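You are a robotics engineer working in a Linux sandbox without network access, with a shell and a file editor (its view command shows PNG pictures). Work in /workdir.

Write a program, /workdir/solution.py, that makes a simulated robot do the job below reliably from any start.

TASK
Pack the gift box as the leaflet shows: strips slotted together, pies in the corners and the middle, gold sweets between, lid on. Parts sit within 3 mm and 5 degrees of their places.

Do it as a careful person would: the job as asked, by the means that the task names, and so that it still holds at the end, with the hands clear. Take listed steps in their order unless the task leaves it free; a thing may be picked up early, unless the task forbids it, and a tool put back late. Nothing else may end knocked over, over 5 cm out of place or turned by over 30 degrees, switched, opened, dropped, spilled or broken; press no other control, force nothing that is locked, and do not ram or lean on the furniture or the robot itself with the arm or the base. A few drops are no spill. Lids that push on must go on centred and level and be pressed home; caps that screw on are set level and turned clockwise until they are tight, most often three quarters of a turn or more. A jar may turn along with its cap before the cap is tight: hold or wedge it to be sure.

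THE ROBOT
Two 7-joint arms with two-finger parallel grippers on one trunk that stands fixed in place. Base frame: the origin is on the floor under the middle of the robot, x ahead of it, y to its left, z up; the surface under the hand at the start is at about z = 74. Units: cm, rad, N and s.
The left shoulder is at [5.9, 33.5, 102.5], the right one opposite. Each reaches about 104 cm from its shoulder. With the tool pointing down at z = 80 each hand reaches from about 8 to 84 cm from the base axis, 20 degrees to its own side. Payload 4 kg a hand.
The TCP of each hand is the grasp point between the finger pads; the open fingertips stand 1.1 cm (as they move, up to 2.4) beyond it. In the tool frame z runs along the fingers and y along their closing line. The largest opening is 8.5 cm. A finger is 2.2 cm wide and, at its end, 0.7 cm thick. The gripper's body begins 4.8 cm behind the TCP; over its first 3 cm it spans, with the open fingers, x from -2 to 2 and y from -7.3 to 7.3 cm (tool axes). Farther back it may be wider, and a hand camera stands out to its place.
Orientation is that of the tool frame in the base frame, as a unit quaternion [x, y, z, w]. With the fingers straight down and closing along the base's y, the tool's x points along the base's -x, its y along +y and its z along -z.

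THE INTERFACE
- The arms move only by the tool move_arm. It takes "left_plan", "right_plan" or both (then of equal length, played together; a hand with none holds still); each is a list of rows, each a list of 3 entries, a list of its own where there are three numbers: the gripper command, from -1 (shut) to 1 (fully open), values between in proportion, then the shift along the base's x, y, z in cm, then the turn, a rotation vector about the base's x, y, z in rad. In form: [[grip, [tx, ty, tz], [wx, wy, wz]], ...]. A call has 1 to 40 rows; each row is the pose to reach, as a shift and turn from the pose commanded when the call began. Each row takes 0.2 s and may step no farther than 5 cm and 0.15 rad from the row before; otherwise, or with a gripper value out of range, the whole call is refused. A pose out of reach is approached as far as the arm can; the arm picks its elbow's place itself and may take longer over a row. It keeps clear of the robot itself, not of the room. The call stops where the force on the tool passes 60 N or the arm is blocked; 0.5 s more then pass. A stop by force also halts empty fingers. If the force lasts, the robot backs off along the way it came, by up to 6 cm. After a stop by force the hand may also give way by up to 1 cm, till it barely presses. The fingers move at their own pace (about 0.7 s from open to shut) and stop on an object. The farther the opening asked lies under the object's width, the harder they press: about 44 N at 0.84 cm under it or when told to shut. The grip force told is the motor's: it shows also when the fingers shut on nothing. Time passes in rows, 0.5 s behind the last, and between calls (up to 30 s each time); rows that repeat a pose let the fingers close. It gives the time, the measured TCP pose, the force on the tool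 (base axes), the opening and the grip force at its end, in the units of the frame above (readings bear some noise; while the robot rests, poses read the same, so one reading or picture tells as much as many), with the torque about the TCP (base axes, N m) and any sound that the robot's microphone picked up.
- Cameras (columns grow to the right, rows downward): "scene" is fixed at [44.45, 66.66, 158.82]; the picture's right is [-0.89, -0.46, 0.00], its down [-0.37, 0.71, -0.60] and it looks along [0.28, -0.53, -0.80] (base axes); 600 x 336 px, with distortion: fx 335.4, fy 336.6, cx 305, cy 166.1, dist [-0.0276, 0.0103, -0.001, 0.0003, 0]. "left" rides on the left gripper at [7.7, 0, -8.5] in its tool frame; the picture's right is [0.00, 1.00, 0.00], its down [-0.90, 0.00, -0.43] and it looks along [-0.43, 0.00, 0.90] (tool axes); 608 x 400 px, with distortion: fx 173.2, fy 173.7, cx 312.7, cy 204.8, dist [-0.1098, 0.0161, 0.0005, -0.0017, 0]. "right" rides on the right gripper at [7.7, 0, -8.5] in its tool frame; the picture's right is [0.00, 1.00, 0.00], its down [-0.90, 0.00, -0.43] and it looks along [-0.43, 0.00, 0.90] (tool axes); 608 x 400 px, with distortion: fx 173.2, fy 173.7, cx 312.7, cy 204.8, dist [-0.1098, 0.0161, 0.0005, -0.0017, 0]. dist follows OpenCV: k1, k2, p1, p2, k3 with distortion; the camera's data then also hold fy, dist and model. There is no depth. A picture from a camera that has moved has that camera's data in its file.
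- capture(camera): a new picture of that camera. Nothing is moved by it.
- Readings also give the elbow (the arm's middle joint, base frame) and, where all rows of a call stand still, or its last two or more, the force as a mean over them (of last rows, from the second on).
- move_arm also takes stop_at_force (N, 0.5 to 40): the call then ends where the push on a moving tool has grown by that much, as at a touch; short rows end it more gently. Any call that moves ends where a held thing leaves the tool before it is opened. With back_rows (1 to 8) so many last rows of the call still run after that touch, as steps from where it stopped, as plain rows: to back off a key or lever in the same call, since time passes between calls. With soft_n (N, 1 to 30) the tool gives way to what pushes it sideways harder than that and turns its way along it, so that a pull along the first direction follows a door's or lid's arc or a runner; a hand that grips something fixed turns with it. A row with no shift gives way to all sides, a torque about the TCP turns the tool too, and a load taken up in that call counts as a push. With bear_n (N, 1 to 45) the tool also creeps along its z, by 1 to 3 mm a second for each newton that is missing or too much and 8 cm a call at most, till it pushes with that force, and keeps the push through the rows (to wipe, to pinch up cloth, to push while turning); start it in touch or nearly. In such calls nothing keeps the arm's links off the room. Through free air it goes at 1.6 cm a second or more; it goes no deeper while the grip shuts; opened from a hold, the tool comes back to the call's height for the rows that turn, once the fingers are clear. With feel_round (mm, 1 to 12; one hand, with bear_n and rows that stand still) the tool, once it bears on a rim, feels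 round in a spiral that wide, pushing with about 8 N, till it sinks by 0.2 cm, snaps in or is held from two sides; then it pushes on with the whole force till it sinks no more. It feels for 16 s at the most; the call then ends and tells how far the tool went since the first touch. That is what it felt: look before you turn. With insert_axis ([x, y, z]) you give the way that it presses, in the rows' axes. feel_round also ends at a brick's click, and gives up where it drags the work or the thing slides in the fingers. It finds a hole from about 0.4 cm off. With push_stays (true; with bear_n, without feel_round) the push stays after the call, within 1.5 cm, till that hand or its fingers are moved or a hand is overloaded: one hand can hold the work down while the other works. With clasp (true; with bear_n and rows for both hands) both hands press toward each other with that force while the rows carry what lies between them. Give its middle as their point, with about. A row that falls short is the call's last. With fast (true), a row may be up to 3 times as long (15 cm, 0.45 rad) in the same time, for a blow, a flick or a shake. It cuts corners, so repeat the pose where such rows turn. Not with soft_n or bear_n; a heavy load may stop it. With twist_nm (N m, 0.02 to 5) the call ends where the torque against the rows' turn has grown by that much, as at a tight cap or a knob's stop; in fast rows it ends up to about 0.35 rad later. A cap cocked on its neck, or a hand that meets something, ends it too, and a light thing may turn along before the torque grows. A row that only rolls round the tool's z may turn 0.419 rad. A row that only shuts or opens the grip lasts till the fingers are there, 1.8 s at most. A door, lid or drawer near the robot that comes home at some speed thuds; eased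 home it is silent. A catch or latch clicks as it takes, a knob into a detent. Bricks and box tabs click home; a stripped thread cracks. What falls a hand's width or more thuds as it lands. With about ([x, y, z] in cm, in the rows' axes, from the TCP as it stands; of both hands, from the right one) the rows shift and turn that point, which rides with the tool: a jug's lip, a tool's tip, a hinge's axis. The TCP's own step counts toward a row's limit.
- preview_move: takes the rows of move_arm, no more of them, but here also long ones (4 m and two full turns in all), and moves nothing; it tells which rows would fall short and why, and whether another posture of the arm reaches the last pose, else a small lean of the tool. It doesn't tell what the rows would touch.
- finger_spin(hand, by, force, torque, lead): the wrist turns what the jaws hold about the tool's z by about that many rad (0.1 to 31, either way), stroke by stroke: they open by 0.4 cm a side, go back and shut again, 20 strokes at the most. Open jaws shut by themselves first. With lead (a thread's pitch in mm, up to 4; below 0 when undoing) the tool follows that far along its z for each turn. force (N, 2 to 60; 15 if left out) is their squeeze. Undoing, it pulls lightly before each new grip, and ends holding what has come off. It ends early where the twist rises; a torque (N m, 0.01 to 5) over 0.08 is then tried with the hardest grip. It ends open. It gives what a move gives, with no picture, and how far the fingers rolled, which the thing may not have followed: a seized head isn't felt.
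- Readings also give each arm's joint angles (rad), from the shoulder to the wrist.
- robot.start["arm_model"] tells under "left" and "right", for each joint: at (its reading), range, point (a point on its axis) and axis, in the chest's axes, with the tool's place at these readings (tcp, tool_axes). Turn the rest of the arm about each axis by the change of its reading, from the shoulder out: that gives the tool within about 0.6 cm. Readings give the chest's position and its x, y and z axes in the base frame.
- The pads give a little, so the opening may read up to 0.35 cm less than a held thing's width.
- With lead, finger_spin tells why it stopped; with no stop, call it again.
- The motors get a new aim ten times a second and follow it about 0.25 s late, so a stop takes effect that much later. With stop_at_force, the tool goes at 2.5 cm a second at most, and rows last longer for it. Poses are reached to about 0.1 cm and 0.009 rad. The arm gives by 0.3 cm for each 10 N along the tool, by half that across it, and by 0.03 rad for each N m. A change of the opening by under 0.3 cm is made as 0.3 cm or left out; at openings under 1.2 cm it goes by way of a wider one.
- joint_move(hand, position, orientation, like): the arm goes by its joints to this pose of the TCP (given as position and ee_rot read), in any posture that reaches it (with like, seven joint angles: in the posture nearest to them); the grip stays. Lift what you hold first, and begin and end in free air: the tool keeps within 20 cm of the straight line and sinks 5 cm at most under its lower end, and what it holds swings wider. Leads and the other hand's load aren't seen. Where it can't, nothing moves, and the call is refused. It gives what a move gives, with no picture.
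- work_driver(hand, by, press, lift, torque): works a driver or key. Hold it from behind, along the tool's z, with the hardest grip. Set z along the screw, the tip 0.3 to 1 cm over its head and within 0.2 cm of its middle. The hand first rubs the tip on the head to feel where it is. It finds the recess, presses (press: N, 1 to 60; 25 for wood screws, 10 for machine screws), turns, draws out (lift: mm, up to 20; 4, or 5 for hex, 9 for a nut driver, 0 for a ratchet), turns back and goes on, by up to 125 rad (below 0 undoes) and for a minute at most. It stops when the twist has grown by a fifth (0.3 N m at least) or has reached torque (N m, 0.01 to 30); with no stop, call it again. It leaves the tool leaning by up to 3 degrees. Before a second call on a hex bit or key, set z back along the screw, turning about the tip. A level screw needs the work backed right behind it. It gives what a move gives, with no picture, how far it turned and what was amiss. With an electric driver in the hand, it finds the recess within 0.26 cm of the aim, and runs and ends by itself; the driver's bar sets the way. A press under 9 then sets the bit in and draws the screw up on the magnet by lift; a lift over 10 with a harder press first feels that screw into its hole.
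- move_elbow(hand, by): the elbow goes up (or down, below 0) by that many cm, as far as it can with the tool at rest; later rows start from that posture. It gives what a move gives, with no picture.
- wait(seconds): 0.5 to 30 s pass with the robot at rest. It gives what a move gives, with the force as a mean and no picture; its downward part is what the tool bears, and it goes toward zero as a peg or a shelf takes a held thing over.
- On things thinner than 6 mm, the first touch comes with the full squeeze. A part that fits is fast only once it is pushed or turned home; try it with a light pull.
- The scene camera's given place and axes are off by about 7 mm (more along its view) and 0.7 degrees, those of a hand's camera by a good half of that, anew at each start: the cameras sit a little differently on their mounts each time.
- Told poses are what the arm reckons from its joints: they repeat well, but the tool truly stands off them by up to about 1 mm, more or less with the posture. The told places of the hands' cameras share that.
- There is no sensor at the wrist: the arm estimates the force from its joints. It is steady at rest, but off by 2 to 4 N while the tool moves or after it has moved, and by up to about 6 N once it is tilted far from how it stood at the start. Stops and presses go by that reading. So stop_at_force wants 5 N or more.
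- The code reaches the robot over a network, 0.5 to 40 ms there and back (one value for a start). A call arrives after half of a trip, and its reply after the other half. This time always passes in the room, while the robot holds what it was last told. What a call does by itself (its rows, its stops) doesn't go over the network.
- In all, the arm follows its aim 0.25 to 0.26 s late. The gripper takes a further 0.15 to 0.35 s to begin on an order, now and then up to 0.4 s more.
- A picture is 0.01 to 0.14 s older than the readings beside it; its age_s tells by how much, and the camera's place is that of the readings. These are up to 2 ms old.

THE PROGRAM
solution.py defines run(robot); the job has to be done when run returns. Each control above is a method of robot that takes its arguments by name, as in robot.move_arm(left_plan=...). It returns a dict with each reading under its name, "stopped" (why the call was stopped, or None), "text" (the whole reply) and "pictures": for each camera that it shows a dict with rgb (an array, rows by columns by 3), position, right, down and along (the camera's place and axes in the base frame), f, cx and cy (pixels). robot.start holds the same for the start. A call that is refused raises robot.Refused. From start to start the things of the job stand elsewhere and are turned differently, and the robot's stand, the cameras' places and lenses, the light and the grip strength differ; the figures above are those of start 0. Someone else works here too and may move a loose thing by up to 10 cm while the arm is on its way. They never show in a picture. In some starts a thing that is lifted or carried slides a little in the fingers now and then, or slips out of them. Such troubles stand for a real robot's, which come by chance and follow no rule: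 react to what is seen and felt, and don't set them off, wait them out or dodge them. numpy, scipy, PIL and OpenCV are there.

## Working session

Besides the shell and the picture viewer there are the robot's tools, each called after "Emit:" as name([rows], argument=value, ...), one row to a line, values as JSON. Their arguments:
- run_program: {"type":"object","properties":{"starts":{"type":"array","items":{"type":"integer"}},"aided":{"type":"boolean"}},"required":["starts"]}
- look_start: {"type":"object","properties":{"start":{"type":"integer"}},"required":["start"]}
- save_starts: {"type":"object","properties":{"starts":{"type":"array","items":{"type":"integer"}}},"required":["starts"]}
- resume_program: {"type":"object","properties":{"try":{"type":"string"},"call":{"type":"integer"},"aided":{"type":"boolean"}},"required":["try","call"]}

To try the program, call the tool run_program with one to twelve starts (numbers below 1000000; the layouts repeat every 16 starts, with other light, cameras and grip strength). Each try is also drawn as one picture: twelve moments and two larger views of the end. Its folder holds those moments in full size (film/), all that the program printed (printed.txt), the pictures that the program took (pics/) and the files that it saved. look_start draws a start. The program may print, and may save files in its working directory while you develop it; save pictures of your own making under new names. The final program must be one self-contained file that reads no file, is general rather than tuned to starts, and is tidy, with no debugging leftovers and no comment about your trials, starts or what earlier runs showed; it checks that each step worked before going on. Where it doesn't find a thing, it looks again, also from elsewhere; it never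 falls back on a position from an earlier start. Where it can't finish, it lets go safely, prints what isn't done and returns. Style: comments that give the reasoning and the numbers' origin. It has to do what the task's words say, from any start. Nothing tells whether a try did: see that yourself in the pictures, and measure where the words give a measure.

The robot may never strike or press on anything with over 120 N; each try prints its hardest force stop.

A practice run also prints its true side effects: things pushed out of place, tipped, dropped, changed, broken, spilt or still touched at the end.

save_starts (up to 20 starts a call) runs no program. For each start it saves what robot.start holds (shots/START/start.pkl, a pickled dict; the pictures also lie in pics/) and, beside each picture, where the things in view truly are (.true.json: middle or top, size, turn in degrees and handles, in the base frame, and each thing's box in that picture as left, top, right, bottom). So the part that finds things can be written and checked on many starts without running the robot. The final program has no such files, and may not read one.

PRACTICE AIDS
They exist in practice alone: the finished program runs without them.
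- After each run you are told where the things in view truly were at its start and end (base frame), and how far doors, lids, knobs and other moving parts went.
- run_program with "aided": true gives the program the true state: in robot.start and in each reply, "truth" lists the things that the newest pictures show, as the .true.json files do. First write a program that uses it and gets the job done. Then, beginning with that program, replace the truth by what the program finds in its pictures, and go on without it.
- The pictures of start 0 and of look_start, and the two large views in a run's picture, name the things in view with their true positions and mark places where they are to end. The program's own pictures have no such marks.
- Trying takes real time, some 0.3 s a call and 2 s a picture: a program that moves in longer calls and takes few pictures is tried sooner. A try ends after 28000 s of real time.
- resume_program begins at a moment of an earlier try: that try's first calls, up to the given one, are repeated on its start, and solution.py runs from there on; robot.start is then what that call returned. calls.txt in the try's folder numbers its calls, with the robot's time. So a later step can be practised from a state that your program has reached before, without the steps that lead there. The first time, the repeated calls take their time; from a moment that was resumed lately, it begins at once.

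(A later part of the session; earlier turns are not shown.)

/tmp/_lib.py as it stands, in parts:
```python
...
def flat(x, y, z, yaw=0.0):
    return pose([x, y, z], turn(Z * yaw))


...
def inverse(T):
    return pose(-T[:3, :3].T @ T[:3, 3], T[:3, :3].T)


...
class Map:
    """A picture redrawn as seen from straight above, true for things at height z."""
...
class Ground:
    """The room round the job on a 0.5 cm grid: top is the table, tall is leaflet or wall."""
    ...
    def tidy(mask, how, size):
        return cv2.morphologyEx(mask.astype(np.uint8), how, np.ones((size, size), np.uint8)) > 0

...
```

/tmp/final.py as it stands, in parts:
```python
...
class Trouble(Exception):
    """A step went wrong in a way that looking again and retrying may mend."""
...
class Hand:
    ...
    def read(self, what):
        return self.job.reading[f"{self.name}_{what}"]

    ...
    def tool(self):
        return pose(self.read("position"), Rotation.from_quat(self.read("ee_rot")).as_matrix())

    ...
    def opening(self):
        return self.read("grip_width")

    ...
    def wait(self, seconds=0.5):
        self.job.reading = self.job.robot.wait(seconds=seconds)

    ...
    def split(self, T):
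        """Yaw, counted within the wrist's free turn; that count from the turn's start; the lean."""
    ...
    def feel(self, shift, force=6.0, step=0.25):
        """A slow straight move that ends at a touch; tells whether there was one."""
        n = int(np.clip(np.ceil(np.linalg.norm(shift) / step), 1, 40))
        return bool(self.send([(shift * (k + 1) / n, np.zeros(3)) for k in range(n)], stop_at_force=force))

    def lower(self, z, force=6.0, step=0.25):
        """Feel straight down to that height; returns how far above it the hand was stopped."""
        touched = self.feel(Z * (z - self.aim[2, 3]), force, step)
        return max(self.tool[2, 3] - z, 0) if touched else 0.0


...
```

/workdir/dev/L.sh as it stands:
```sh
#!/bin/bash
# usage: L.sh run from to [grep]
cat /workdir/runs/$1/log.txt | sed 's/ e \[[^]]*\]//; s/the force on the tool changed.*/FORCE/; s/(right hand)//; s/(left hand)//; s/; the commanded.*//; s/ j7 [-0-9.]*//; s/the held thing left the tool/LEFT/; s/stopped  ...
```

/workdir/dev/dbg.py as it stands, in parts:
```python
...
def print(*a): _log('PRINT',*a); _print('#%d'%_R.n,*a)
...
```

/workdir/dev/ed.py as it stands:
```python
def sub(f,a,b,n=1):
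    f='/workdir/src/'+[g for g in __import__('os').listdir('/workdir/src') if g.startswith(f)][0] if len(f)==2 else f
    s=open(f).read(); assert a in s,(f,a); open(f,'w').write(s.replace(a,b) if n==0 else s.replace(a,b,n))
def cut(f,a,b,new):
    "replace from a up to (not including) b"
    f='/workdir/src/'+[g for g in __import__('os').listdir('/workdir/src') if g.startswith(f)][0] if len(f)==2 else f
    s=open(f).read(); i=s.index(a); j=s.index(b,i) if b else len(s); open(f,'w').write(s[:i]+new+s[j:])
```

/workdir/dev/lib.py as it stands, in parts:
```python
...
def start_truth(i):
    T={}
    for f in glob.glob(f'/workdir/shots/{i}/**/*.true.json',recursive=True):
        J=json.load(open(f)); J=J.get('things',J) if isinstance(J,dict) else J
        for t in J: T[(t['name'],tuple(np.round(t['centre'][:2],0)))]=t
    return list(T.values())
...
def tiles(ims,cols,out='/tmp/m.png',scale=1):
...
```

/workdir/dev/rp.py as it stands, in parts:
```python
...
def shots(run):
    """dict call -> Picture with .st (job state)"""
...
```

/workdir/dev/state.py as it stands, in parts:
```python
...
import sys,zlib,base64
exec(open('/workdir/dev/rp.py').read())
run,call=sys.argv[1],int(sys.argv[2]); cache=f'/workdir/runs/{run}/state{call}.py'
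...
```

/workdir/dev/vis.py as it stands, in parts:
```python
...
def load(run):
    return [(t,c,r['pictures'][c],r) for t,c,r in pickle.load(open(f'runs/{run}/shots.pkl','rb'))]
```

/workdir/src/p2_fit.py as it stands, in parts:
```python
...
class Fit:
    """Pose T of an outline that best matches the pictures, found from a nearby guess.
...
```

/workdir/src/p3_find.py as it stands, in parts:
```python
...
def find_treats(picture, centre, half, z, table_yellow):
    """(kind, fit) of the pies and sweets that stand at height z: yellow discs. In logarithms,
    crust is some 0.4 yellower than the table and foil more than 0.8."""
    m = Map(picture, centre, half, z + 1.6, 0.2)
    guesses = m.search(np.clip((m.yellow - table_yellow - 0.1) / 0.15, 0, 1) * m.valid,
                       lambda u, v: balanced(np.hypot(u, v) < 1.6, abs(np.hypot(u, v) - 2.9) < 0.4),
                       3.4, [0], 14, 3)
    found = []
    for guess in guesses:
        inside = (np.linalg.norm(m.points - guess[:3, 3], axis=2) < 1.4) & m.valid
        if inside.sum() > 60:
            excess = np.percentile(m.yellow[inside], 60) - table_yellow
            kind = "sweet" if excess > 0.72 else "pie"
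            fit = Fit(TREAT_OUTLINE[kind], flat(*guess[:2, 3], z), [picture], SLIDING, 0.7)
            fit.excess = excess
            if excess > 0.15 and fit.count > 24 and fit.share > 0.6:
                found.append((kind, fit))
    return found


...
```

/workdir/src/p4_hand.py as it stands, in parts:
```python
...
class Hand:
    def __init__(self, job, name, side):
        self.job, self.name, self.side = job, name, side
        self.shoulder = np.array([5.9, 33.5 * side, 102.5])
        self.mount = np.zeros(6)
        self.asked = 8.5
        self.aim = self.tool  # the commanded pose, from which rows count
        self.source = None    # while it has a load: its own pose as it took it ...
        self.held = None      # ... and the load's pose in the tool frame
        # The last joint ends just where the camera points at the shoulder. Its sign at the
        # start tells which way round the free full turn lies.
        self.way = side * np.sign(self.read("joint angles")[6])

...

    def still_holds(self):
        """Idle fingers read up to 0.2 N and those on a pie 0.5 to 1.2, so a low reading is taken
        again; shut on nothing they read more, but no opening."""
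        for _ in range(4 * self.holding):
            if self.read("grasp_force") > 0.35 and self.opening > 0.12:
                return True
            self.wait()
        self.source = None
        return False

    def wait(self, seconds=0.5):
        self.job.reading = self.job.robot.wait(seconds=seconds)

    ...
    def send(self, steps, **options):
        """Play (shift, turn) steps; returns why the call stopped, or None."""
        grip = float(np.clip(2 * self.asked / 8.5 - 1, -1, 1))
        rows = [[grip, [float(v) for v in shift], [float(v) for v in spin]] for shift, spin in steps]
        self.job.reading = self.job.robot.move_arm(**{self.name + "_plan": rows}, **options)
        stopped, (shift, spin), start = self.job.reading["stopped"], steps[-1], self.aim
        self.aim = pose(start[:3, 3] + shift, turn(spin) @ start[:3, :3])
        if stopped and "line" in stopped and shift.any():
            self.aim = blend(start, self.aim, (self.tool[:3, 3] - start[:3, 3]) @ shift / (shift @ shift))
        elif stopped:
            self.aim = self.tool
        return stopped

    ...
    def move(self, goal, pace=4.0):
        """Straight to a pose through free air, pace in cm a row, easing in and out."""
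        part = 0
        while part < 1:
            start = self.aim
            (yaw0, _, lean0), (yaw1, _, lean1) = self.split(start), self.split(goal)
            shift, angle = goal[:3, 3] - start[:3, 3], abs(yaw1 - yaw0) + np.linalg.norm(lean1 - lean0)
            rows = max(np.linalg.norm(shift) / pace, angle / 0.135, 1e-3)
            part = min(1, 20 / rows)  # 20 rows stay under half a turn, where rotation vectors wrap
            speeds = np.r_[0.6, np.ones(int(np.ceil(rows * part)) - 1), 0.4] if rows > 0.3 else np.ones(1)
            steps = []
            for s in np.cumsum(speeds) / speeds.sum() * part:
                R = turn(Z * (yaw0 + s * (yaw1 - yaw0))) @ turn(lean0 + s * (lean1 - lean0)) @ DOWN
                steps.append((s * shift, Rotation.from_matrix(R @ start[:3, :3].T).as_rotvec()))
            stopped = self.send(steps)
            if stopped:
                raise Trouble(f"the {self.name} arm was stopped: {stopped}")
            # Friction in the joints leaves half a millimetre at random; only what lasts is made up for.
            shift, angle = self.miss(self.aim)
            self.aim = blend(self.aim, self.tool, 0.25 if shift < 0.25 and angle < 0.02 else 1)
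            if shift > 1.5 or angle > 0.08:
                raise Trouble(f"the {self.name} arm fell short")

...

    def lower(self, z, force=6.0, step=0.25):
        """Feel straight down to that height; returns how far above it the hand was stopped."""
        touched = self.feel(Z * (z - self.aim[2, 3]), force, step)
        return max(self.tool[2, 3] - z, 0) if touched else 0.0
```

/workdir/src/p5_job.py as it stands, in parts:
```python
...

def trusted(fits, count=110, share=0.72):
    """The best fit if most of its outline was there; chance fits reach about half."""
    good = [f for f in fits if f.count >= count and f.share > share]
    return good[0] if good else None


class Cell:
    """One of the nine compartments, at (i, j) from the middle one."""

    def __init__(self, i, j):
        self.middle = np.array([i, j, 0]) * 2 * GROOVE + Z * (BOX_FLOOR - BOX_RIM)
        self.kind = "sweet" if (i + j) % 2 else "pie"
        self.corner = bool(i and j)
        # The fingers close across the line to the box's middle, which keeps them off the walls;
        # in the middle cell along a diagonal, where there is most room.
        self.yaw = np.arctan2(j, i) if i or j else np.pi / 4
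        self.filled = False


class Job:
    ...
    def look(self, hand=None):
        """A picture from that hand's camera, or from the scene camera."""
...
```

```bash
cd /workdir && cp -r src /tmp/src_v1 && cat > /tmp/e.py <<'E'
exec(open('dev/ed.py').read())
cut('p4','        self.source = None    # while','        # The last joint','''        self.source = None    # while it has a load: its own pose as it took it, ...
        self.held = None      # ... the load's pose in the tool frame ...
        self.outline = None   # ... and its outline
        self.lost_at = None   # where a load has gone missing, until that is seen to
''')
cut('p4','    def still_holds(self):','    def wait(','''    def take(self, outline, T):
        self.source, self.held, self.outline = self.aim, inverse(self.tool) @ T, outline

    def still_holds(self):
        """Idle fingers read up to 0.2 N; shut on nothing they read more, but no opening. A pie
        gives so much that they may read next to nothing on it, and then the camera decides."""
        if not self.holding:
            return False
        if self.opening > 0.12:
            for _ in range(3):
                if self.read("grasp_force") > 0.35:
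                    return True
                self.wait()
            fit = Fit(self.outline, self.tool @ self.held, [self.job.look(self)], (0.3, 0.1, 0.2, 0, 0, 0), 0.5)
            if trusted([fit], 15, 0.45):
                return True
        self.source, self.lost_at = None, self.tool @ self.held
        return False

    def check_load(self):
        if self.holding and not self.still_holds():
            raise Trouble("it has slipped out of the fingers")

''')
sub('p4','''            self.aim = self.tool
        return stopped
''','''            self.aim = self.tool
        if stopped:
            self.check_load()
        return stopped
''')
sub('p4','''        part = 0
        while part < 1:''','''        part, stops = 0, 0
        while part < 1:''')
sub('p4','''            if stopped:
                raise Trouble(f"the {self.name} arm was stopped: {stopped}")
''','''            if stopped:  # with no force on the tool and the load still there, it is safe to go on
                part, stops = 0, stops + 1
                if stops > 3 or "force" in stopped or np.linalg.norm(self.read("wrist_force")) > 10:
                    raise Trouble(f"the {self.name} arm was stopped: {stopped}")
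                continue
''')
cut('p4','    def lower(self',None,'''    def lower(self, z, force=6.0, step=0.25):
        """Feel straight down to that height; returns how far above it the hand was stopped. The
        force reading also jumps by itself, so a stop counts only if a second try gets no further."""
        short = np.inf
        for _ in range(6):
            if not self.feel(Z * (z - self.aim[2, 3]), force, step):
                return 0.0
            before, short = short, max(self.tool[2, 3] - z, 0)
            if short < 0.2 or before - short < 0.12:
                break
        return short
''')
# trusted moves next to Fit
s=open('src/p5_job.py').read(); i=s.index('def trusted('); j=s.index('class Cell'); t=s[i:j]
open('src/p5_job.py','w').write(s[:i]+s[j:])
open('src/p2_fit.py','a').write('\n\n'+t.rstrip()+'\n')
sub('p3','            fit.excess = excess\n','')
E
python3 /tmp/e.py; python3 - <<'E'
import pickle
rec=pickle.load(open('/workdir/runs/024_start25/rec.pkl','rb'))
print(rec[111][2]['text'][:900])
rec=pickle.load(open('/workdir/runs/024_start17/rec.pkl','rb'))
print([ (t['name'],t.get('size')) for t in rec[0][2]['truth']][:30])
E
```

```text
time: 166.7
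left_position: [40.03, 30.01, 97.99]
left_ee_rot: [-0.165, 0.986, -0.003, -0.001]
left_wrist_force: [0.8, 0.3, 1.4]
left_wrist_torque: [0.09, -0.09, -0.02]
left_grip_width: 1.6
left_grasp_force: 0.1
left_joint angles: [-0.73, 0.297, -1.009, 1.89, 0.272, 1.105, 2.424]
left_elbow: [14.2, 41.49, 142.91]
right_position: [41.3, -25.35, 95.7]
right_ee_rot: [0.121, 0.993, -0.001, 0.0]
right_wrist_force: [-0.6, -1.0, 0.7]
right_wrist_torque: [0.16, -0.12, 0.16]
right_grip_width: 8.51
right_grasp_force: 0.0
right_joint angles: [-0.471, 0.356, -0.89, 1.883, 0.319, 1.052, 2.349]
right_elbow: [18.31, -40.08, 142.1]
right joints allow a turn about the tool's z of: [5.76, -1.745]
the right upper arm leant on something, up to 27 N
chest position: [0.01, -0.02, 102.5]
chest axes: [[1.0, 0.0, 0.0], [0.0, 1.0, 0.0], [0.0, 0.0, 1.0]]
stops so far: 1
stopped in row 4 (right hand): the arm was bl
[('wooden gift box', [18.0, 18.0, 4.2]), ('slotted card strip', [17.1, 0.3, 2.2]), ('slotted card strip', [17.1, 0.3, 2.2]), ('slotted card strip', [17.1, 0.3, 2.2]), ('slotted card strip', [17.1, 0.3, 2.2]), ('little pie', [4.0, 4.0, 2.7]), ('foil wrapped sweet', [3.5, 3.5, 2.6]), ('little pie', [4.0, 4.0, 2.7]), ('foil wrapped sweet', [3.5, 3.5, 2.6]), ('little pie', [4.0, 4.0, 2.7]), ('foil wrapped sweet', [3.5, 3.5, 2.6]), ('little pie', [4.0, 4.0, 2.7]), ('foil wrapped sweet', [3.5, 3.5, 2.6]), ('little pie', [4.0, 4.0, 2.7]), ('gift box lid', [18.0, 18.0, 3.1]), ('slate board', [23.0, 23.0, 0.8])]
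```

```bash
cd /workdir && cat > /tmp/a.py <<'E'
import sys,pickle,glob,re,numpy as np
keys={}
for run in sorted(glob.glob('runs/0[12]*')):
    try: rec=pickle.load(open(f'{run}/rec.pkl','rb'))
    except Exception: continue
    ey=[o['right_elbow'][1] for n,k,o in rec if 'right_elbow' in o]; ly=[o['left_elbow'][1] for n,k,o in rec if 'left_elbow' in o]
    ev=[]
    for i,(nm,k,o) in enumerate(rec):
        for l in o.get('text','').split('\n'):
            if not re.match(r'(left_|right_|time|chest|stops so|right joints|left joints|truth)',l):
                keys.setdefault(re.sub(r'[-0-9.]+','#',l)[:110],[]).append(run[5:])
            if 'leant' in l: ev.append('#%d %s e%s p%s'%(i,l[4:],o['right_elbow'],o['right_position']))
    print(run[5:],min(ey),max(ly),ev)
for k,v in keys.items(): print(len(v),k)
E
python3 /tmp/a.py | cut -c1-400 | head -60
```

```text
013_start3 -45.12 36.09 []
014_start3 -45.12 37.82 []
015_start3 -45.39 37.1 []
015_start5 -48.71 43.22 []
016_start3 -45.09 32.82 []
017_start3 -45.7 32.82 []
018_start3 -45.09 32.82 []
019_start3 -46.0 32.82 []
020_start3 -45.6 32.82 []
021_start3 -45.82 32.92 []
022_start5 -48.61 43.2 []
023_start5 -48.5 44.21 []
023_start7 -45.2 57.18 []
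024_start17 -28.39 37.6 []
024_start18 -48.22 39.2 []
024_start20 -42.59 53.7 []
024_start22 -35.81 43.11 []
024_start24 -48.68 35.01 []
024_start25 -40.91 45.5 ['#111 right upper arm leant on something, up to 27 N e[18.31, -40.08, 142.1] p[41.3, -25.35, 95.7]']
024_start26 -26.91 37.02 []
024_start28 -39.4 37.5 []
025_start26 -15.31 37.0 []
1293 taken
1 right hand out of reach, approached as far as the arm can: row # (row #: joint # at its end (# is at the shoul
28 stopped in row # (right hand): the force on the tool changed by as much as was asked; the commanded pose now l
59 stopped in row # (left hand): the force on the tool changed by as much as was asked; the commanded pose now li
42 stopped in row # (right hand): the held thing left the tool; the commanded pose is now the measured one
4 stopped in row # (left hand): the held thing left the tool; the commanded pose is now the measured one
1 the right upper arm leant on something, up to # N
1 stopped in row # (right hand): the arm was blocked; the commanded pose is now the measured one
5 right hand out of reach, approached as far as the arm can: row # (row #: the arm would meet the other arm; sho
```

```bash
cd /workdir && W=200 dev/L.sh 024_start25 104 116; python3 - <<'E'
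import pickle,numpy as np,cv2
rec=pickle.load(open('/workdir/runs/024_start25/rec.pkl','rb'))
for i in range(105,116):
    o=rec[i][2]
    if 'right_elbow' in o: print(i,o['right_elbow'],o['right_joint angles'])
P=rec[0][2]['pictures']
ims=[cv2.imdecode(P[c]['rgb'],1)[...,::-1] for c in('scene','right')]
ims[0]=cv2.copyMakeBorder(ims[0],0,64,0,0,0)
cv2.imwrite('/tmp/m.png',cv2.resize(np.hstack(ims),None,fx=1.3,fy=1.3))
print(P['scene']['position'])
print([ (t['name'],t.get('centre') or t.get('top'),t.get('size')) for t in rec[0][2]['truth'] if not any(w in t['name'] for w in('pie','sweet','strip'))])
E
```

```text
  INHAND slotted card strip [0.1,0.05,2.27] tilt 180 turn 175.0
  FIT place_strip card n46 s0.96 [42.51,18.95,79.87] step [-0.02,-0.01,,0.54,-0.07] E [-0.01,0.05,0.03] tilt 180 
   #105 t156 l 1 [0.07,0.05,-0.] -> [42.71,19.04,82.21] w0.00/0.28 g23.7 F [0.7,-1.4,1.2] 
   #106 t160 l 18 [-0.,-0.,-4.41] -> [42.73,19.04,77.86] w0.00/0.28 g23.9 F [-0.1,-0.2,1.7] 
   #107 t160 l 1 [0.,0.,0.] -> [42.71,19.03,77.73] w1.60/1.60 g0.0 F [-0.3,-0.7,0.3] 
   #108 t162 l 4 [0.,0.,6.] -> [42.69,19.04,83.76] w1.60/1.60 g0.1 F [0.4,-0.3,-0.5] 
>> fetch_box #108
   #109 t163 l 3 [0.,0.,4.2] -> [42.67,19.04,87.93] w1.60/1.60 g0.0 F [-0.5,-0.5,-0.3] 
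   #110 t165 l 5 [-2.69,10.96,10.01] -> [40.04,29.97,98.05] w1.60/1.60 g0.1 F [1.,-0.1,1.3] 
>> pick_treat #110
   #111 t167 r 7 [5.71,19.59,-10.] -> [41.3,-25.35,95.7] w8.50/8.51 g0.0 F [-0.6,-1.,0.7] @ 4 : the arm was blocked
PRINT a pie: the right arm was stopped: @ 4 : the arm was blocked
   #112 t167 r 1 [0.,0.,0.] -> [41.3,-25.35,95.71] w8.50/8.51 g0.1 F [-0.3,-1.2,0.8] 
>> pick_treat #112
   #113 t170 r 6 [4.41,14.95,-7.73] -> [45.66,-10.51,88.05] w8.50/8.51 g0.1 F [-0.9,-0.5,0.7] 
   #115 t172 r 3 [-4.68,-0.61,-6.02] -> [40.93,-11.02,82.01] w4.90/4.93 g0.1 F [-0.7,0.1,0.] 
   #116 t173 r 1 [0.02,-0.,-0.85] -> [41.04,-11.,81.17] w4.90/4.93 g0.1 F [-1.7,-0.4,0.8] 
105 [14.11, -40.78, 143.01] [-0.698, 0.283, -0.965, 1.892, 0.255, 1.101, 2.438]
106 [14.11, -40.78, 143.01] [-0.698, 0.283, -0.965, 1.892, 0.255, 1.101, 2.438]
107 [14.11, -40.78, 143.01] [-0.698, 0.283, -0.965, 1.892, 0.255, 1.101, 2.438]
108 [14.11, -40.78, 143.01] [-0.698, 0.283, -0.965, 1.892, 0.255, 1.101, 2.438]
109 [14.11, -40.78, 143.01] [-0.698, 0.283, -0.965, 1.892, 0.255, 1.101, 2.438]
110 [14.1, -40.89, 143.0] [-0.696, 0.283, -0.965, 1.892, 0.255, 1.101, 2.438]
111 [18.31, -40.08, 142.1] [-0.471, 0.356, -0.89, 1.883, 0.319, 1.052, 2.349]
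112 [18.31, -40.08, 142.1] [-0.471, 0.356, -0.892, 1.883, 0.319, 1.052, 2.349]
113 [32.0, -33.61, 135.49] [0.005, 0.677, -0.806, 1.705, 0.562, 1.004, 2.175]
115 [33.3, -32.6, 134.51] [0.042, 0.717, -0.777, 1.913, 0.691, 0.805, 2.154]
[ 14.27 100.55 175.27]
[('wooden gift box', [59.1, 19.6, 76.1], [18.0, 18.0, 4.2]), ('gift box lid', [71.5, 45.0, 75.5], [18.0, 18.0, 3.1]), ('slate board', [51.8, -11.5, 74.4], [23.0, 23.0, 0.8])]
```

View /tmp/m.png

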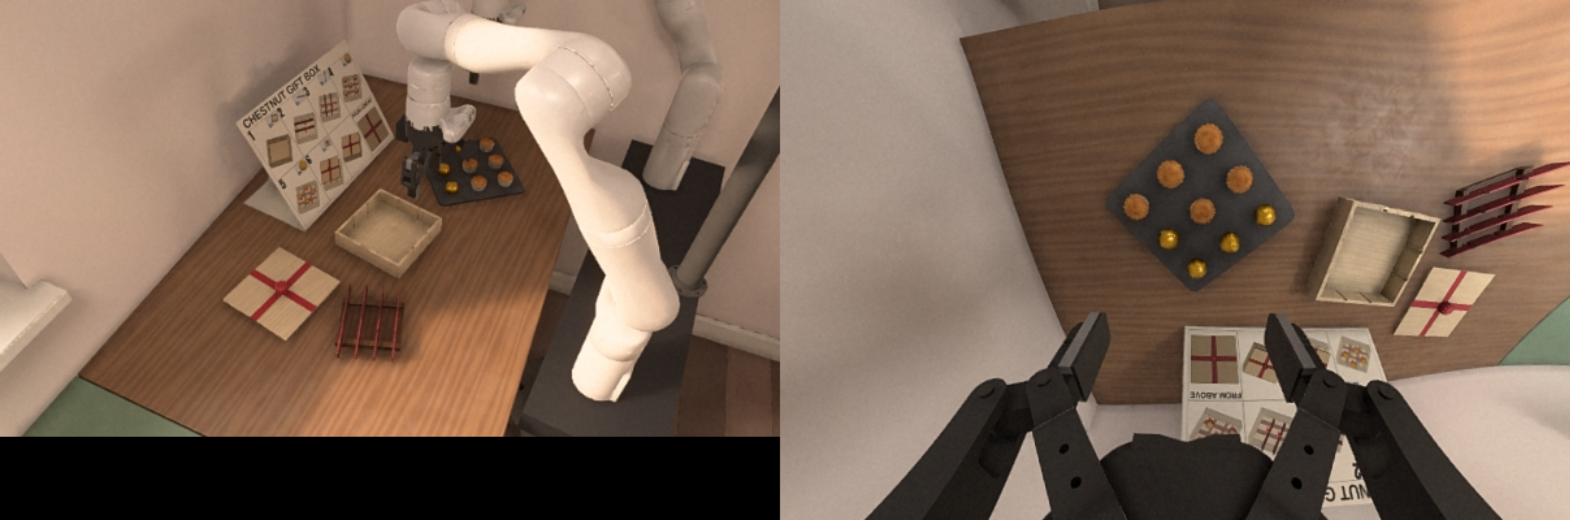

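```bash
cd /workdir && cat dev/lib.py | head -30; ls shots; cat > /tmp/a.py <<'E'
import sys,pickle,glob,re,numpy as np
from scipy.spatial.transform import Rotation as R
def sw(o,h):
    s=np.array([5.9,33.5*(1 if h=='left' else -1),102.5]); w=o[h+'_position']-30.95*R.from_quat(o[h+'_ee_rot']).as_matrix()[:,2]
    a=(w-s)/np.linalg.norm(w-s); l=np.cross([0,0,1],a); l/=np.linalg.norm(l); u=np.cross(a,l); e=o[h+'_elbow']-s
    return np.degrees(np.arctan2(e@l,e@u))
for run in sorted(glob.glob('runs/02[34]*')):
    rec=pickle.load(open(f'{run}/rec.pkl','rb'))
    for h in('right','left'):
        S=[sw(o,h) for n,k,o in rec if h+'_elbow' in o and (h+'_plan' in k or n=='start')]
        print(run[5:],h[0],np.round([S[int(q)] for q in np.linspace(0,len(S)-1,12)]).astype(int).tolist(),'range %d %d'%(min(S),max(S)))
for f in sorted(glob.glob('shots/*/start.pkl'),key=lambda f:int(f.split('/')[1])):
    o=pickle.load(open(f,'rb')); print(f.split('/')[1],o['right_position'],o['right_elbow'],'%.0f'%sw(o,'right'),o['left_elbow'],'%.0f'%sw(o,'left'))
E
python3 /tmp/a.py | cut -c1-200
```

```text
import sys,pickle,glob,json,time
sys.path.insert(0,'/workdir/dev')
def build(parts):
    return ''.join(open(f).read() for p in parts for f in sorted(glob.glob(f'/workdir/src/{p}*.py')))
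exec(compile(build(['p0','p1','p2','p3']),'/tmp/_lib.py','exec')); open('/tmp/_lib.py','w').write(build(['p0','p1','p2','p3']))
RUNS={i:'011_start%d'%i for i in (1,2,3,4,5,6,8,9,10,11,12,13)}; RUNS[7]='010_start7'
def camT(n,c):
    _s=pickle.load(open(f'/workdir/shots/{n}/start.pkl','rb'))
    return inverse(pose(_s[c+'_position'],Rotation.from_quat(_s[c+'_ee_rot']).as_matrix()))@Picture(_s['pictures'][c],np.zeros(6),[]).told
def start_truth(i):
    T={}
    for f in glob.glob(f'/workdir/shots/{i}/**/*.true.json',recursive=True):
        J=json.load(open(f)); J=J.get('things',J) if isinstance(J,dict) else J
        for t in J: T[(t['name'],tuple(np.round(t['centre'][:2],0)))]=t
    return list(T.values())
def old(run,widths={},mounts=None):
    mounts=mounts or {c:np.zeros(6) for c in('left','right','scene')}; out=[]
    for k,(t,c,r) in enumerate(pickle.load(open(f'/workdir/runs/{run}/shots.pkl','rb'))):
        p=Picture(r['pictures'][c],mounts[c],[]); p.tag=t; p.cam=c; p.truth=r.get('truth',[])
        if c!='scene':
            p.tool=p.told@inverse(camT(int(run.split('start')[1]),c)); p.w=widths.get(k,5.0 if (run[:3] in('010','011') and k in(13,14,15)) else 8.5); p.blocks=hand_blocks(p.tool,p.w,True)
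        out.append(p)
    return out
def tiles(ims,cols,out='/tmp/m.png',scale=1):
    h=max(i.shape[0] for i in ims); w=max(i.shape[1] for i in ims)
    M=np.zeros(((len(ims)+cols-1)//cols*h,cols*w,3),np.uint8)
    for k,im in enumerate(ims):
        im=np.clip(im,0,255).astype(np.uint8)
        if im.ndim==2: im=np.dstack([im]*3)
        M[k//cols*h:k//cols*h+im.shape[0],k%cols*w:k%cols*w+im.shape[1]]=im
0
1
10
11
12
13
14
15
2
3
4
5
6
7
8
9
023_start5 r [-44, -28, -19, -35, -33, -13, -42, -38, -41, -41, -44, -24] range -51 -11
023_start5 l [23, 13, 23, 24, 21, 22, 41, 24, 25, 21, 2, 24] range 1 43
023_start7 r [-37, -34, -13, -28, -26, -7, -33, -31, -32, -34, -30, -11] range -46 -6
023_start7 l [17, 8, 14, 14, 13, 13, 14, -8, 35, 11, 8, 62] range -11 62
024_start17 r [35, 31, 29, 16, 14, 30, 14, 6, 23, 33, 29, 9] range 0 37
024_start17 l [11, -12, 1, 1, -1, 1, 19, 1, 18, 1, -12, 10] range -13 18
024_start18 r [-40, -23, -35, -48, -29, -30, -42, -37, -40, -41, -18, -22] range -49 -18
024_start18 l [24, 11, 1, 17, 14, 15, 15, 34, 16, 7, -10, 9] range -12 34
024_start20 r [-25, -24, -26, -24, -26, -32, -16, -26, -27, -26, -23, -7] range -40 -4
024_start20 l [22, 13, 15, 18, 19, 22, 18, 40, 39, 18, 1, 49] range 1 55
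024_start22 r [-15, -4, -6, -28, -26, -27, -29, -12, -1, 4, 3, -3] range -29 3
024_start22 l [14, 18, -2, -2, 1, 2, 4, 4, 6, 6, 7, 7] range -13 18
024_start24 r [-44, -34, -34, -50, -51, -51, -37, -43, -28, -26, -33, -34] range -52 -25
024_start24 l [11, 3, 1, -2, 2, 3, 4, 4, 5, 6, 7, 3] range -14 19
024_start25 r [-23, -34, -6, -29, -44, -45, -28, -24, -24, -26, -24, -27] range -45 -5
024_start25 l [31, 31, 15, 9, 15, 10, 13, 11, 29, 11, 29, 18] range 3 38
024_start26 r [37, 34, 7, 24, 24, 3, 22, 13, 37, 35, 37, 14] range 2 38
024_start26 l [10, 2, 3, 8, 6, 4, 4, 25, 6, 26, 26, -4] range -10 26
024_start28 r [-27, -23, -5, -22, -19, -1, -17, -21, -22, -24, -23, -7] range -40 0
024_start28 l [16, 6, -12, 2, 0, 1, 0, 18, 17, 6, -5, 9] range -11 26
0 [43.54, -14.73, 108.07] [19.2, -34.3, 142.39] -16 [17.92, 35.82, 142.82] 16
1 [49.83, -38.09, 101.89] [23.79, -21.41, 138.8] 34 [20.99, 25.91, 141.2] 12
2 [46.75, -27.76, 106.13] [22.6, -47.91, 138.2] -43 [21.91, 31.39, 141.4] 16
3 [47.98, -25.57, 103.58] [23.72, -45.09, 138.72] -37 [18.6, 32.82, 142.59] 13
4 [47.04, -27.11, 100.33] [21.0, -41.91, 140.79] -24 [27.59, 32.99, 138.6] 21
5 [48.46, -24.67, 99.17] [27.31, -47.31, 135.9] -44 [26.18, 35.69, 139.3] 23
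6 [50.8, -19.38, 101.92] [26.61, -38.71, 138.69] -29 [20.39, 38.29, 141.7] 16
7 [47.24, -26.87, 108.3] [21.69, -45.2, 139.62] -37 [24.0, 34.89, 140.51] 17
8 [48.49, -24.57, 100.33] [26.5, -46.4, 136.69] -42 [29.32, 30.5, 137.5] 20
9 [45.04, -9.36, 103.84] [22.3, -30.19, 141.22] -14 [24.13, 39.88, 139.92] 24
10 [48.02, -25.44, 104.74] [23.38, -44.71, 139.0] -36 [30.0, 28.59, 136.8] 20
11 [44.38, -31.35, 107.59] [18.79, -49.7, 138.9] -43 [23.9, 26.51, 139.98] 11
12 [50.44, -20.05, 104.85] [25.39, -38.59, 139.38] -28 [24.9, 44.6, 138.29] 39
13 [43.8, -13.95, 106.1] [19.89, -33.8, 142.2] -16 [26.1, 44.19, 137.81] 38
14 [48.09, -25.31, 105.89] [20.9, -40.6, 141.11] -24 [19.4, 31.49, 142.32] 12
15 [43.09, -16.01, 107.94] [18.1, -34.7, 142.8] -15 [26.41, 38.5, 138.92] 27
```

```bash
cd /workdir && cat > /tmp/a.py <<'E'
import pickle,glob,numpy as np
for f in sorted(glob.glob('shots/*/start.pkl'),key=lambda f:int(f.split('/')[1])):
    o=pickle.load(open(f,'rb')); print(f.split('/')[1],np.round(o['right_joint angles'],1).tolist(),np.round(o['left_joint angles'],1).tolist())
print(o['arm_model']['right'])
for run in ('024_start17','024_start26','024_start25'):
    rec=pickle.load(open(f'runs/{run}/rec.pkl','rb')); print(run)
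    M=[o for n,k,o in rec if 'right_plan' in k]
    for o in [rec[0][2]]+M[:1]+M[8:120:18]: print('  ',o['right_position'],o['right_elbow'],np.round(o['right_joint angles'],1).tolist())
E
python3 /tmp/a.py | cut -c1-1300
```

```text
0 [-0.0, 0.3, -0.7, 1.4, 0.2, 1.5, 2.5] [-0.2, 0.3, -0.8, 1.6, 0.2, 1.4, 2.5]
1 [0.6, 0.5, 1.2, 1.6, -0.5, 1.4, -2.6] [0.5, 0.4, -0.4, 1.6, 0.2, 1.2, 2.2]
2 [-0.7, 0.6, -1.4, 1.5, 0.6, 1.5, 2.5] [0.1, 0.4, -0.6, 1.4, 0.2, 1.4, 2.4]
3 [-0.6, 0.6, -1.2, 1.5, 0.5, 1.4, 2.5] [0.1, 0.3, -0.6, 1.4, 0.2, 1.5, 2.5]
4 [-0.5, 0.4, -0.9, 1.6, 0.4, 1.3, 2.6] [0.0, 0.5, -0.6, 1.3, 0.3, 1.4, 2.5]
5 [-0.6, 0.7, -1.3, 1.6, 0.7, 1.4, 2.3] [-0.1, 0.5, -0.7, 1.3, 0.3, 1.4, 2.5]
6 [-0.2, 0.5, -0.9, 1.4, 0.4, 1.4, 2.5] [-0.3, 0.4, -0.7, 1.6, 0.2, 1.2, 2.7]
7 [-0.6, 0.5, -1.2, 1.4, 0.5, 1.6, 2.5] [-0.1, 0.5, -0.6, 1.4, 0.2, 1.3, 2.6]
8 [-0.5, 0.6, -1.2, 1.6, 0.6, 1.4, 2.4] [0.1, 0.6, -0.5, 1.3, 0.3, 1.4, 2.5]
9 [0.2, 0.4, -0.5, 1.4, 0.2, 1.4, 2.4] [-0.3, 0.5, -0.8, 1.6, 0.4, 1.3, 2.6]
10 [-0.5, 0.5, -1.2, 1.5, 0.5, 1.5, 2.5] [0.2, 0.6, -0.5, 1.2, 0.3, 1.4, 2.5]
11 [-0.9, 0.5, -1.5, 1.5, 0.5, 1.5, 2.5] [0.4, 0.5, -0.4, 1.4, 0.2, 1.3, 2.4]
12 [-0.2, 0.5, -0.9, 1.4, 0.4, 1.4, 2.5] [-0.5, 0.6, -1.2, 1.4, 0.5, 1.5, 2.4]
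13 [-0.0, 0.3, -0.7, 1.5, 0.2, 1.4, 2.5] [-0.5, 0.6, -1.2, 1.5, 0.5, 1.4, 2.4]
14 [-0.4, 0.4, -0.9, 1.5, 0.3, 1.4, 2.7] [0.2, 0.3, -0.5, 1.4, 0.2, 1.5, 2.5]
15 [-0.1, 0.3, -0.7, 1.5, 0.2, 1.4, 2.5] [-0.2, 0.5, -0.8, 1.5, 0.4, 1.3, 2.5]
{'at': [-0.08133, 0.30247, -0.69761, 1.46625, 0.19391, 1.44269, 2.52392], 'range': [[-3.05433, 3.05433], [-2.19911, 2.19911], [-3.05433, 3.05433], [0.03491, 2.53073], [-3.05433, 3.05433], [-2.04204, 2.04204], [-3.05433, 3.05433]], 'point': [[6.0, -33.0, -12.84], [5.96, -33.54, 0.0], [12.15, -34.68, 20.08], [18.04, -34.67, 40.29], [34.54, -22.16, 37.75], [43.09, -16.06, 36.4], [43.08, -16.04, 19.66]], 'axis': [[0.0, 0.0, 1.0], [0.0812, 0.9967, 0.0], [-0.2968, 0.0242, -0.9546], [-0.5489, 0.8137, 0.1913], [-0.8081, -0.5751, 0.1274], [-0.5798, 0.8147, 0.0001], [-0.0002, -0.0003, 1.0]], 'slides': [False, False, False, False, False, False, False], 'tcp': [43.08, -16.03, 5.45], 'tool_axes': [[-1.0, -0.0008, -0.0002], [-0.0008, 1.0, 0.0003], [0.0002, 0.0003, -1.0]]}
024_start17
   [49.82, -34.2, 99.23] [23.5, -19.01, 138.21] [0.7, 0.5, 1.2, 1.6, -0.5, 1.3, -2.6]
   [47.96, -21.99, 102.95] [8.2, -26.89, 144.11] [1.4, 0.1, 1.3, 1.9, -0.3, 0.8, -2.7]
   [59.48, -2.85, 85.97] [32.9, -14.19, 128.9] [0.6, 0.9, 0.3, 1.1, -0.2, 1.2, -0.3]
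   [64.72, 2.64, 83.13] [34.99, -7.2, 118.61] [0.7, 1.2, 0.7, 0.7, -0.7, 1.4, -2.7]
   [61.29, -4.56, 85.52] [33.48, -13.59, 127.69] [0.6, 0.9, 0.4, 1.1, -0.3, 1.2, -1.1]
   [61.67, -30.57, 82.0] [36.52, -20.11, 128.51] [0.4, 0.9, 0.7, 1.4, -0.6, 1.1, -2.1]
   [60.45, -23.71, 80.28] [35.0, -16.29, 127.99] [0.5, 0.9, 0.7, 1.4, -0.6, 1.0, -2.1]
   [61.93, -38.03, 77.52] [39.78, -23.89, 125.8] [0.3, 1.0, 0.7, 1.4, -0.7, 1.0, -2.1]
   [59.53, 3.22, 83.48] [31.81, -8.01, 124.41] [0.8, 1.0, 0.5, 1.0, -0.4, 1.3, -2.0]
024_start26
   [52.99, -33.55, 99.19] [25.99, -18.7, 136.69] [0.7, 0.6, 1.1, 1.5, -0.6, 1.4, -2.6]
   [48.0, -21.96, 102.98] [8.31, -26.91, 144.12] [1.4, 0.1, 1.3, 1.9, -0.3, 0.8, -2.7]
   [58.99, 5.35, 90.15] [25.39, -4.71, 126.8] [1.0, 0.9, 0.6, 1.0, -0.3, 1.3, -1.2]
   [62.29, 6.27, 79.48] [36.81, -9.8, 119.3] [0.7, 1.2, 0.2, 0.7, -0.2, 1.3, -0.0]
   [59.65, -3.74, 78.98] [32.8, -9.69, 125.09] [0.7, 1.0, 0.5, 1.2, -0.5, 1.1, -1.2]
   [52.24, 9.04, 83.0] [26.5, -4.6, 125.79] [1.0, 1.0, 0.5, 1.1, -0.5, 1.2, -1.5]
   [49.52, -1.18, 78.96] [30.28, -14.21, 131.21] [0.7, 0.8, 0.1, 1.5, -0.1, 0.8, -0.0]
   [55.99, 2.64, 83.07] [29.4, -8.1, 127.02] [0.8, 0.9, 0.5, 1.1, -0.4, 1.2, -1.4]
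   [56.55, 2.43, 85.41] [30.71, -10.9, 128.4] [0.7, 0.9, 0.3, 1.1, -0.3, 1.2, -0.7]
024_start25
   [52.56, -13.76, 103.02] [28.2, -33.19, 138.19] [0.0, 0.6, -0.7, 1.3, 0.3, 1.4, 2.5]
   [48.02, -22.07, 102.97] [10.2, -35.62, 144.29] [-0.4, 0.1, -0.8, 1.9, 0.2, 0.8, 2.9]
   [44.08, 13.87, 90.16] [33.61, -18.4, 130.61] [0.5, 0.8, -0.5, 1.2, 0.2, 1.1, 1.2]
   [48.04, 21.06, 79.06] [36.88, -7.8, 116.01] [0.7, 1.3, -0.8, 0.7, 0.8, 1.4, 2.6]
   [47.02, 10.69, 79.0] [35.4, -13.91, 125.7] [0.6, 1.0, -0.5, 1.2, 0.4, 1.0, 1.2]
   [51.74, -21.9, 83.47] [33.6, -39.02, 133.7] [-0.2, 0.7, -0.7, 1.7, 0.6, 0.9, 2.1]
```

```bash
cd /workdir && cat > /tmp/a.py <<'E'
exec(open('/workdir/dev/rp.py').read())
ims=[]
for run in sorted(glob.glob('runs/02[34]*')):
    S=shots(run[5:]); ks=sorted(S); P=[S[k] for k in ks[:3]]; st=S[ks[4]].st
    T=start_truth(int(run.split('start')[1])%16)
    tr=pickle.load(open(run+'/rec.pkl','rb'))[0][2]['truth']
    known=[flat(*t['centre'],np.radians(t['yaw'])) for t in tr if 'box' in t['name']]
    g=Ground(P,74,known); m=Map(P[1],(65,0),65,74,.5); im=m.rgb.copy()*(.4+.6*m.valid[...,None])
    for mask,c in((g.top,(0,255,0)),(g.tall,(255,0,0))):
        im[mask&~g.tidy(mask,cv2.MORPH_ERODE,3)]=c
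    for y in(-50,-40,-30): im[::4,int((y+65)*2)]=(0,0,255)
    im=np.ascontiguousarray(im[::-1,::-1]); cv2.putText(im,run[9:],(5,250),0,.5,(255,255,0)); ims.append(im)
tiles(ims,5,scale=1.2)
E
python3 /tmp/a.py
```

```text
(no output)
```

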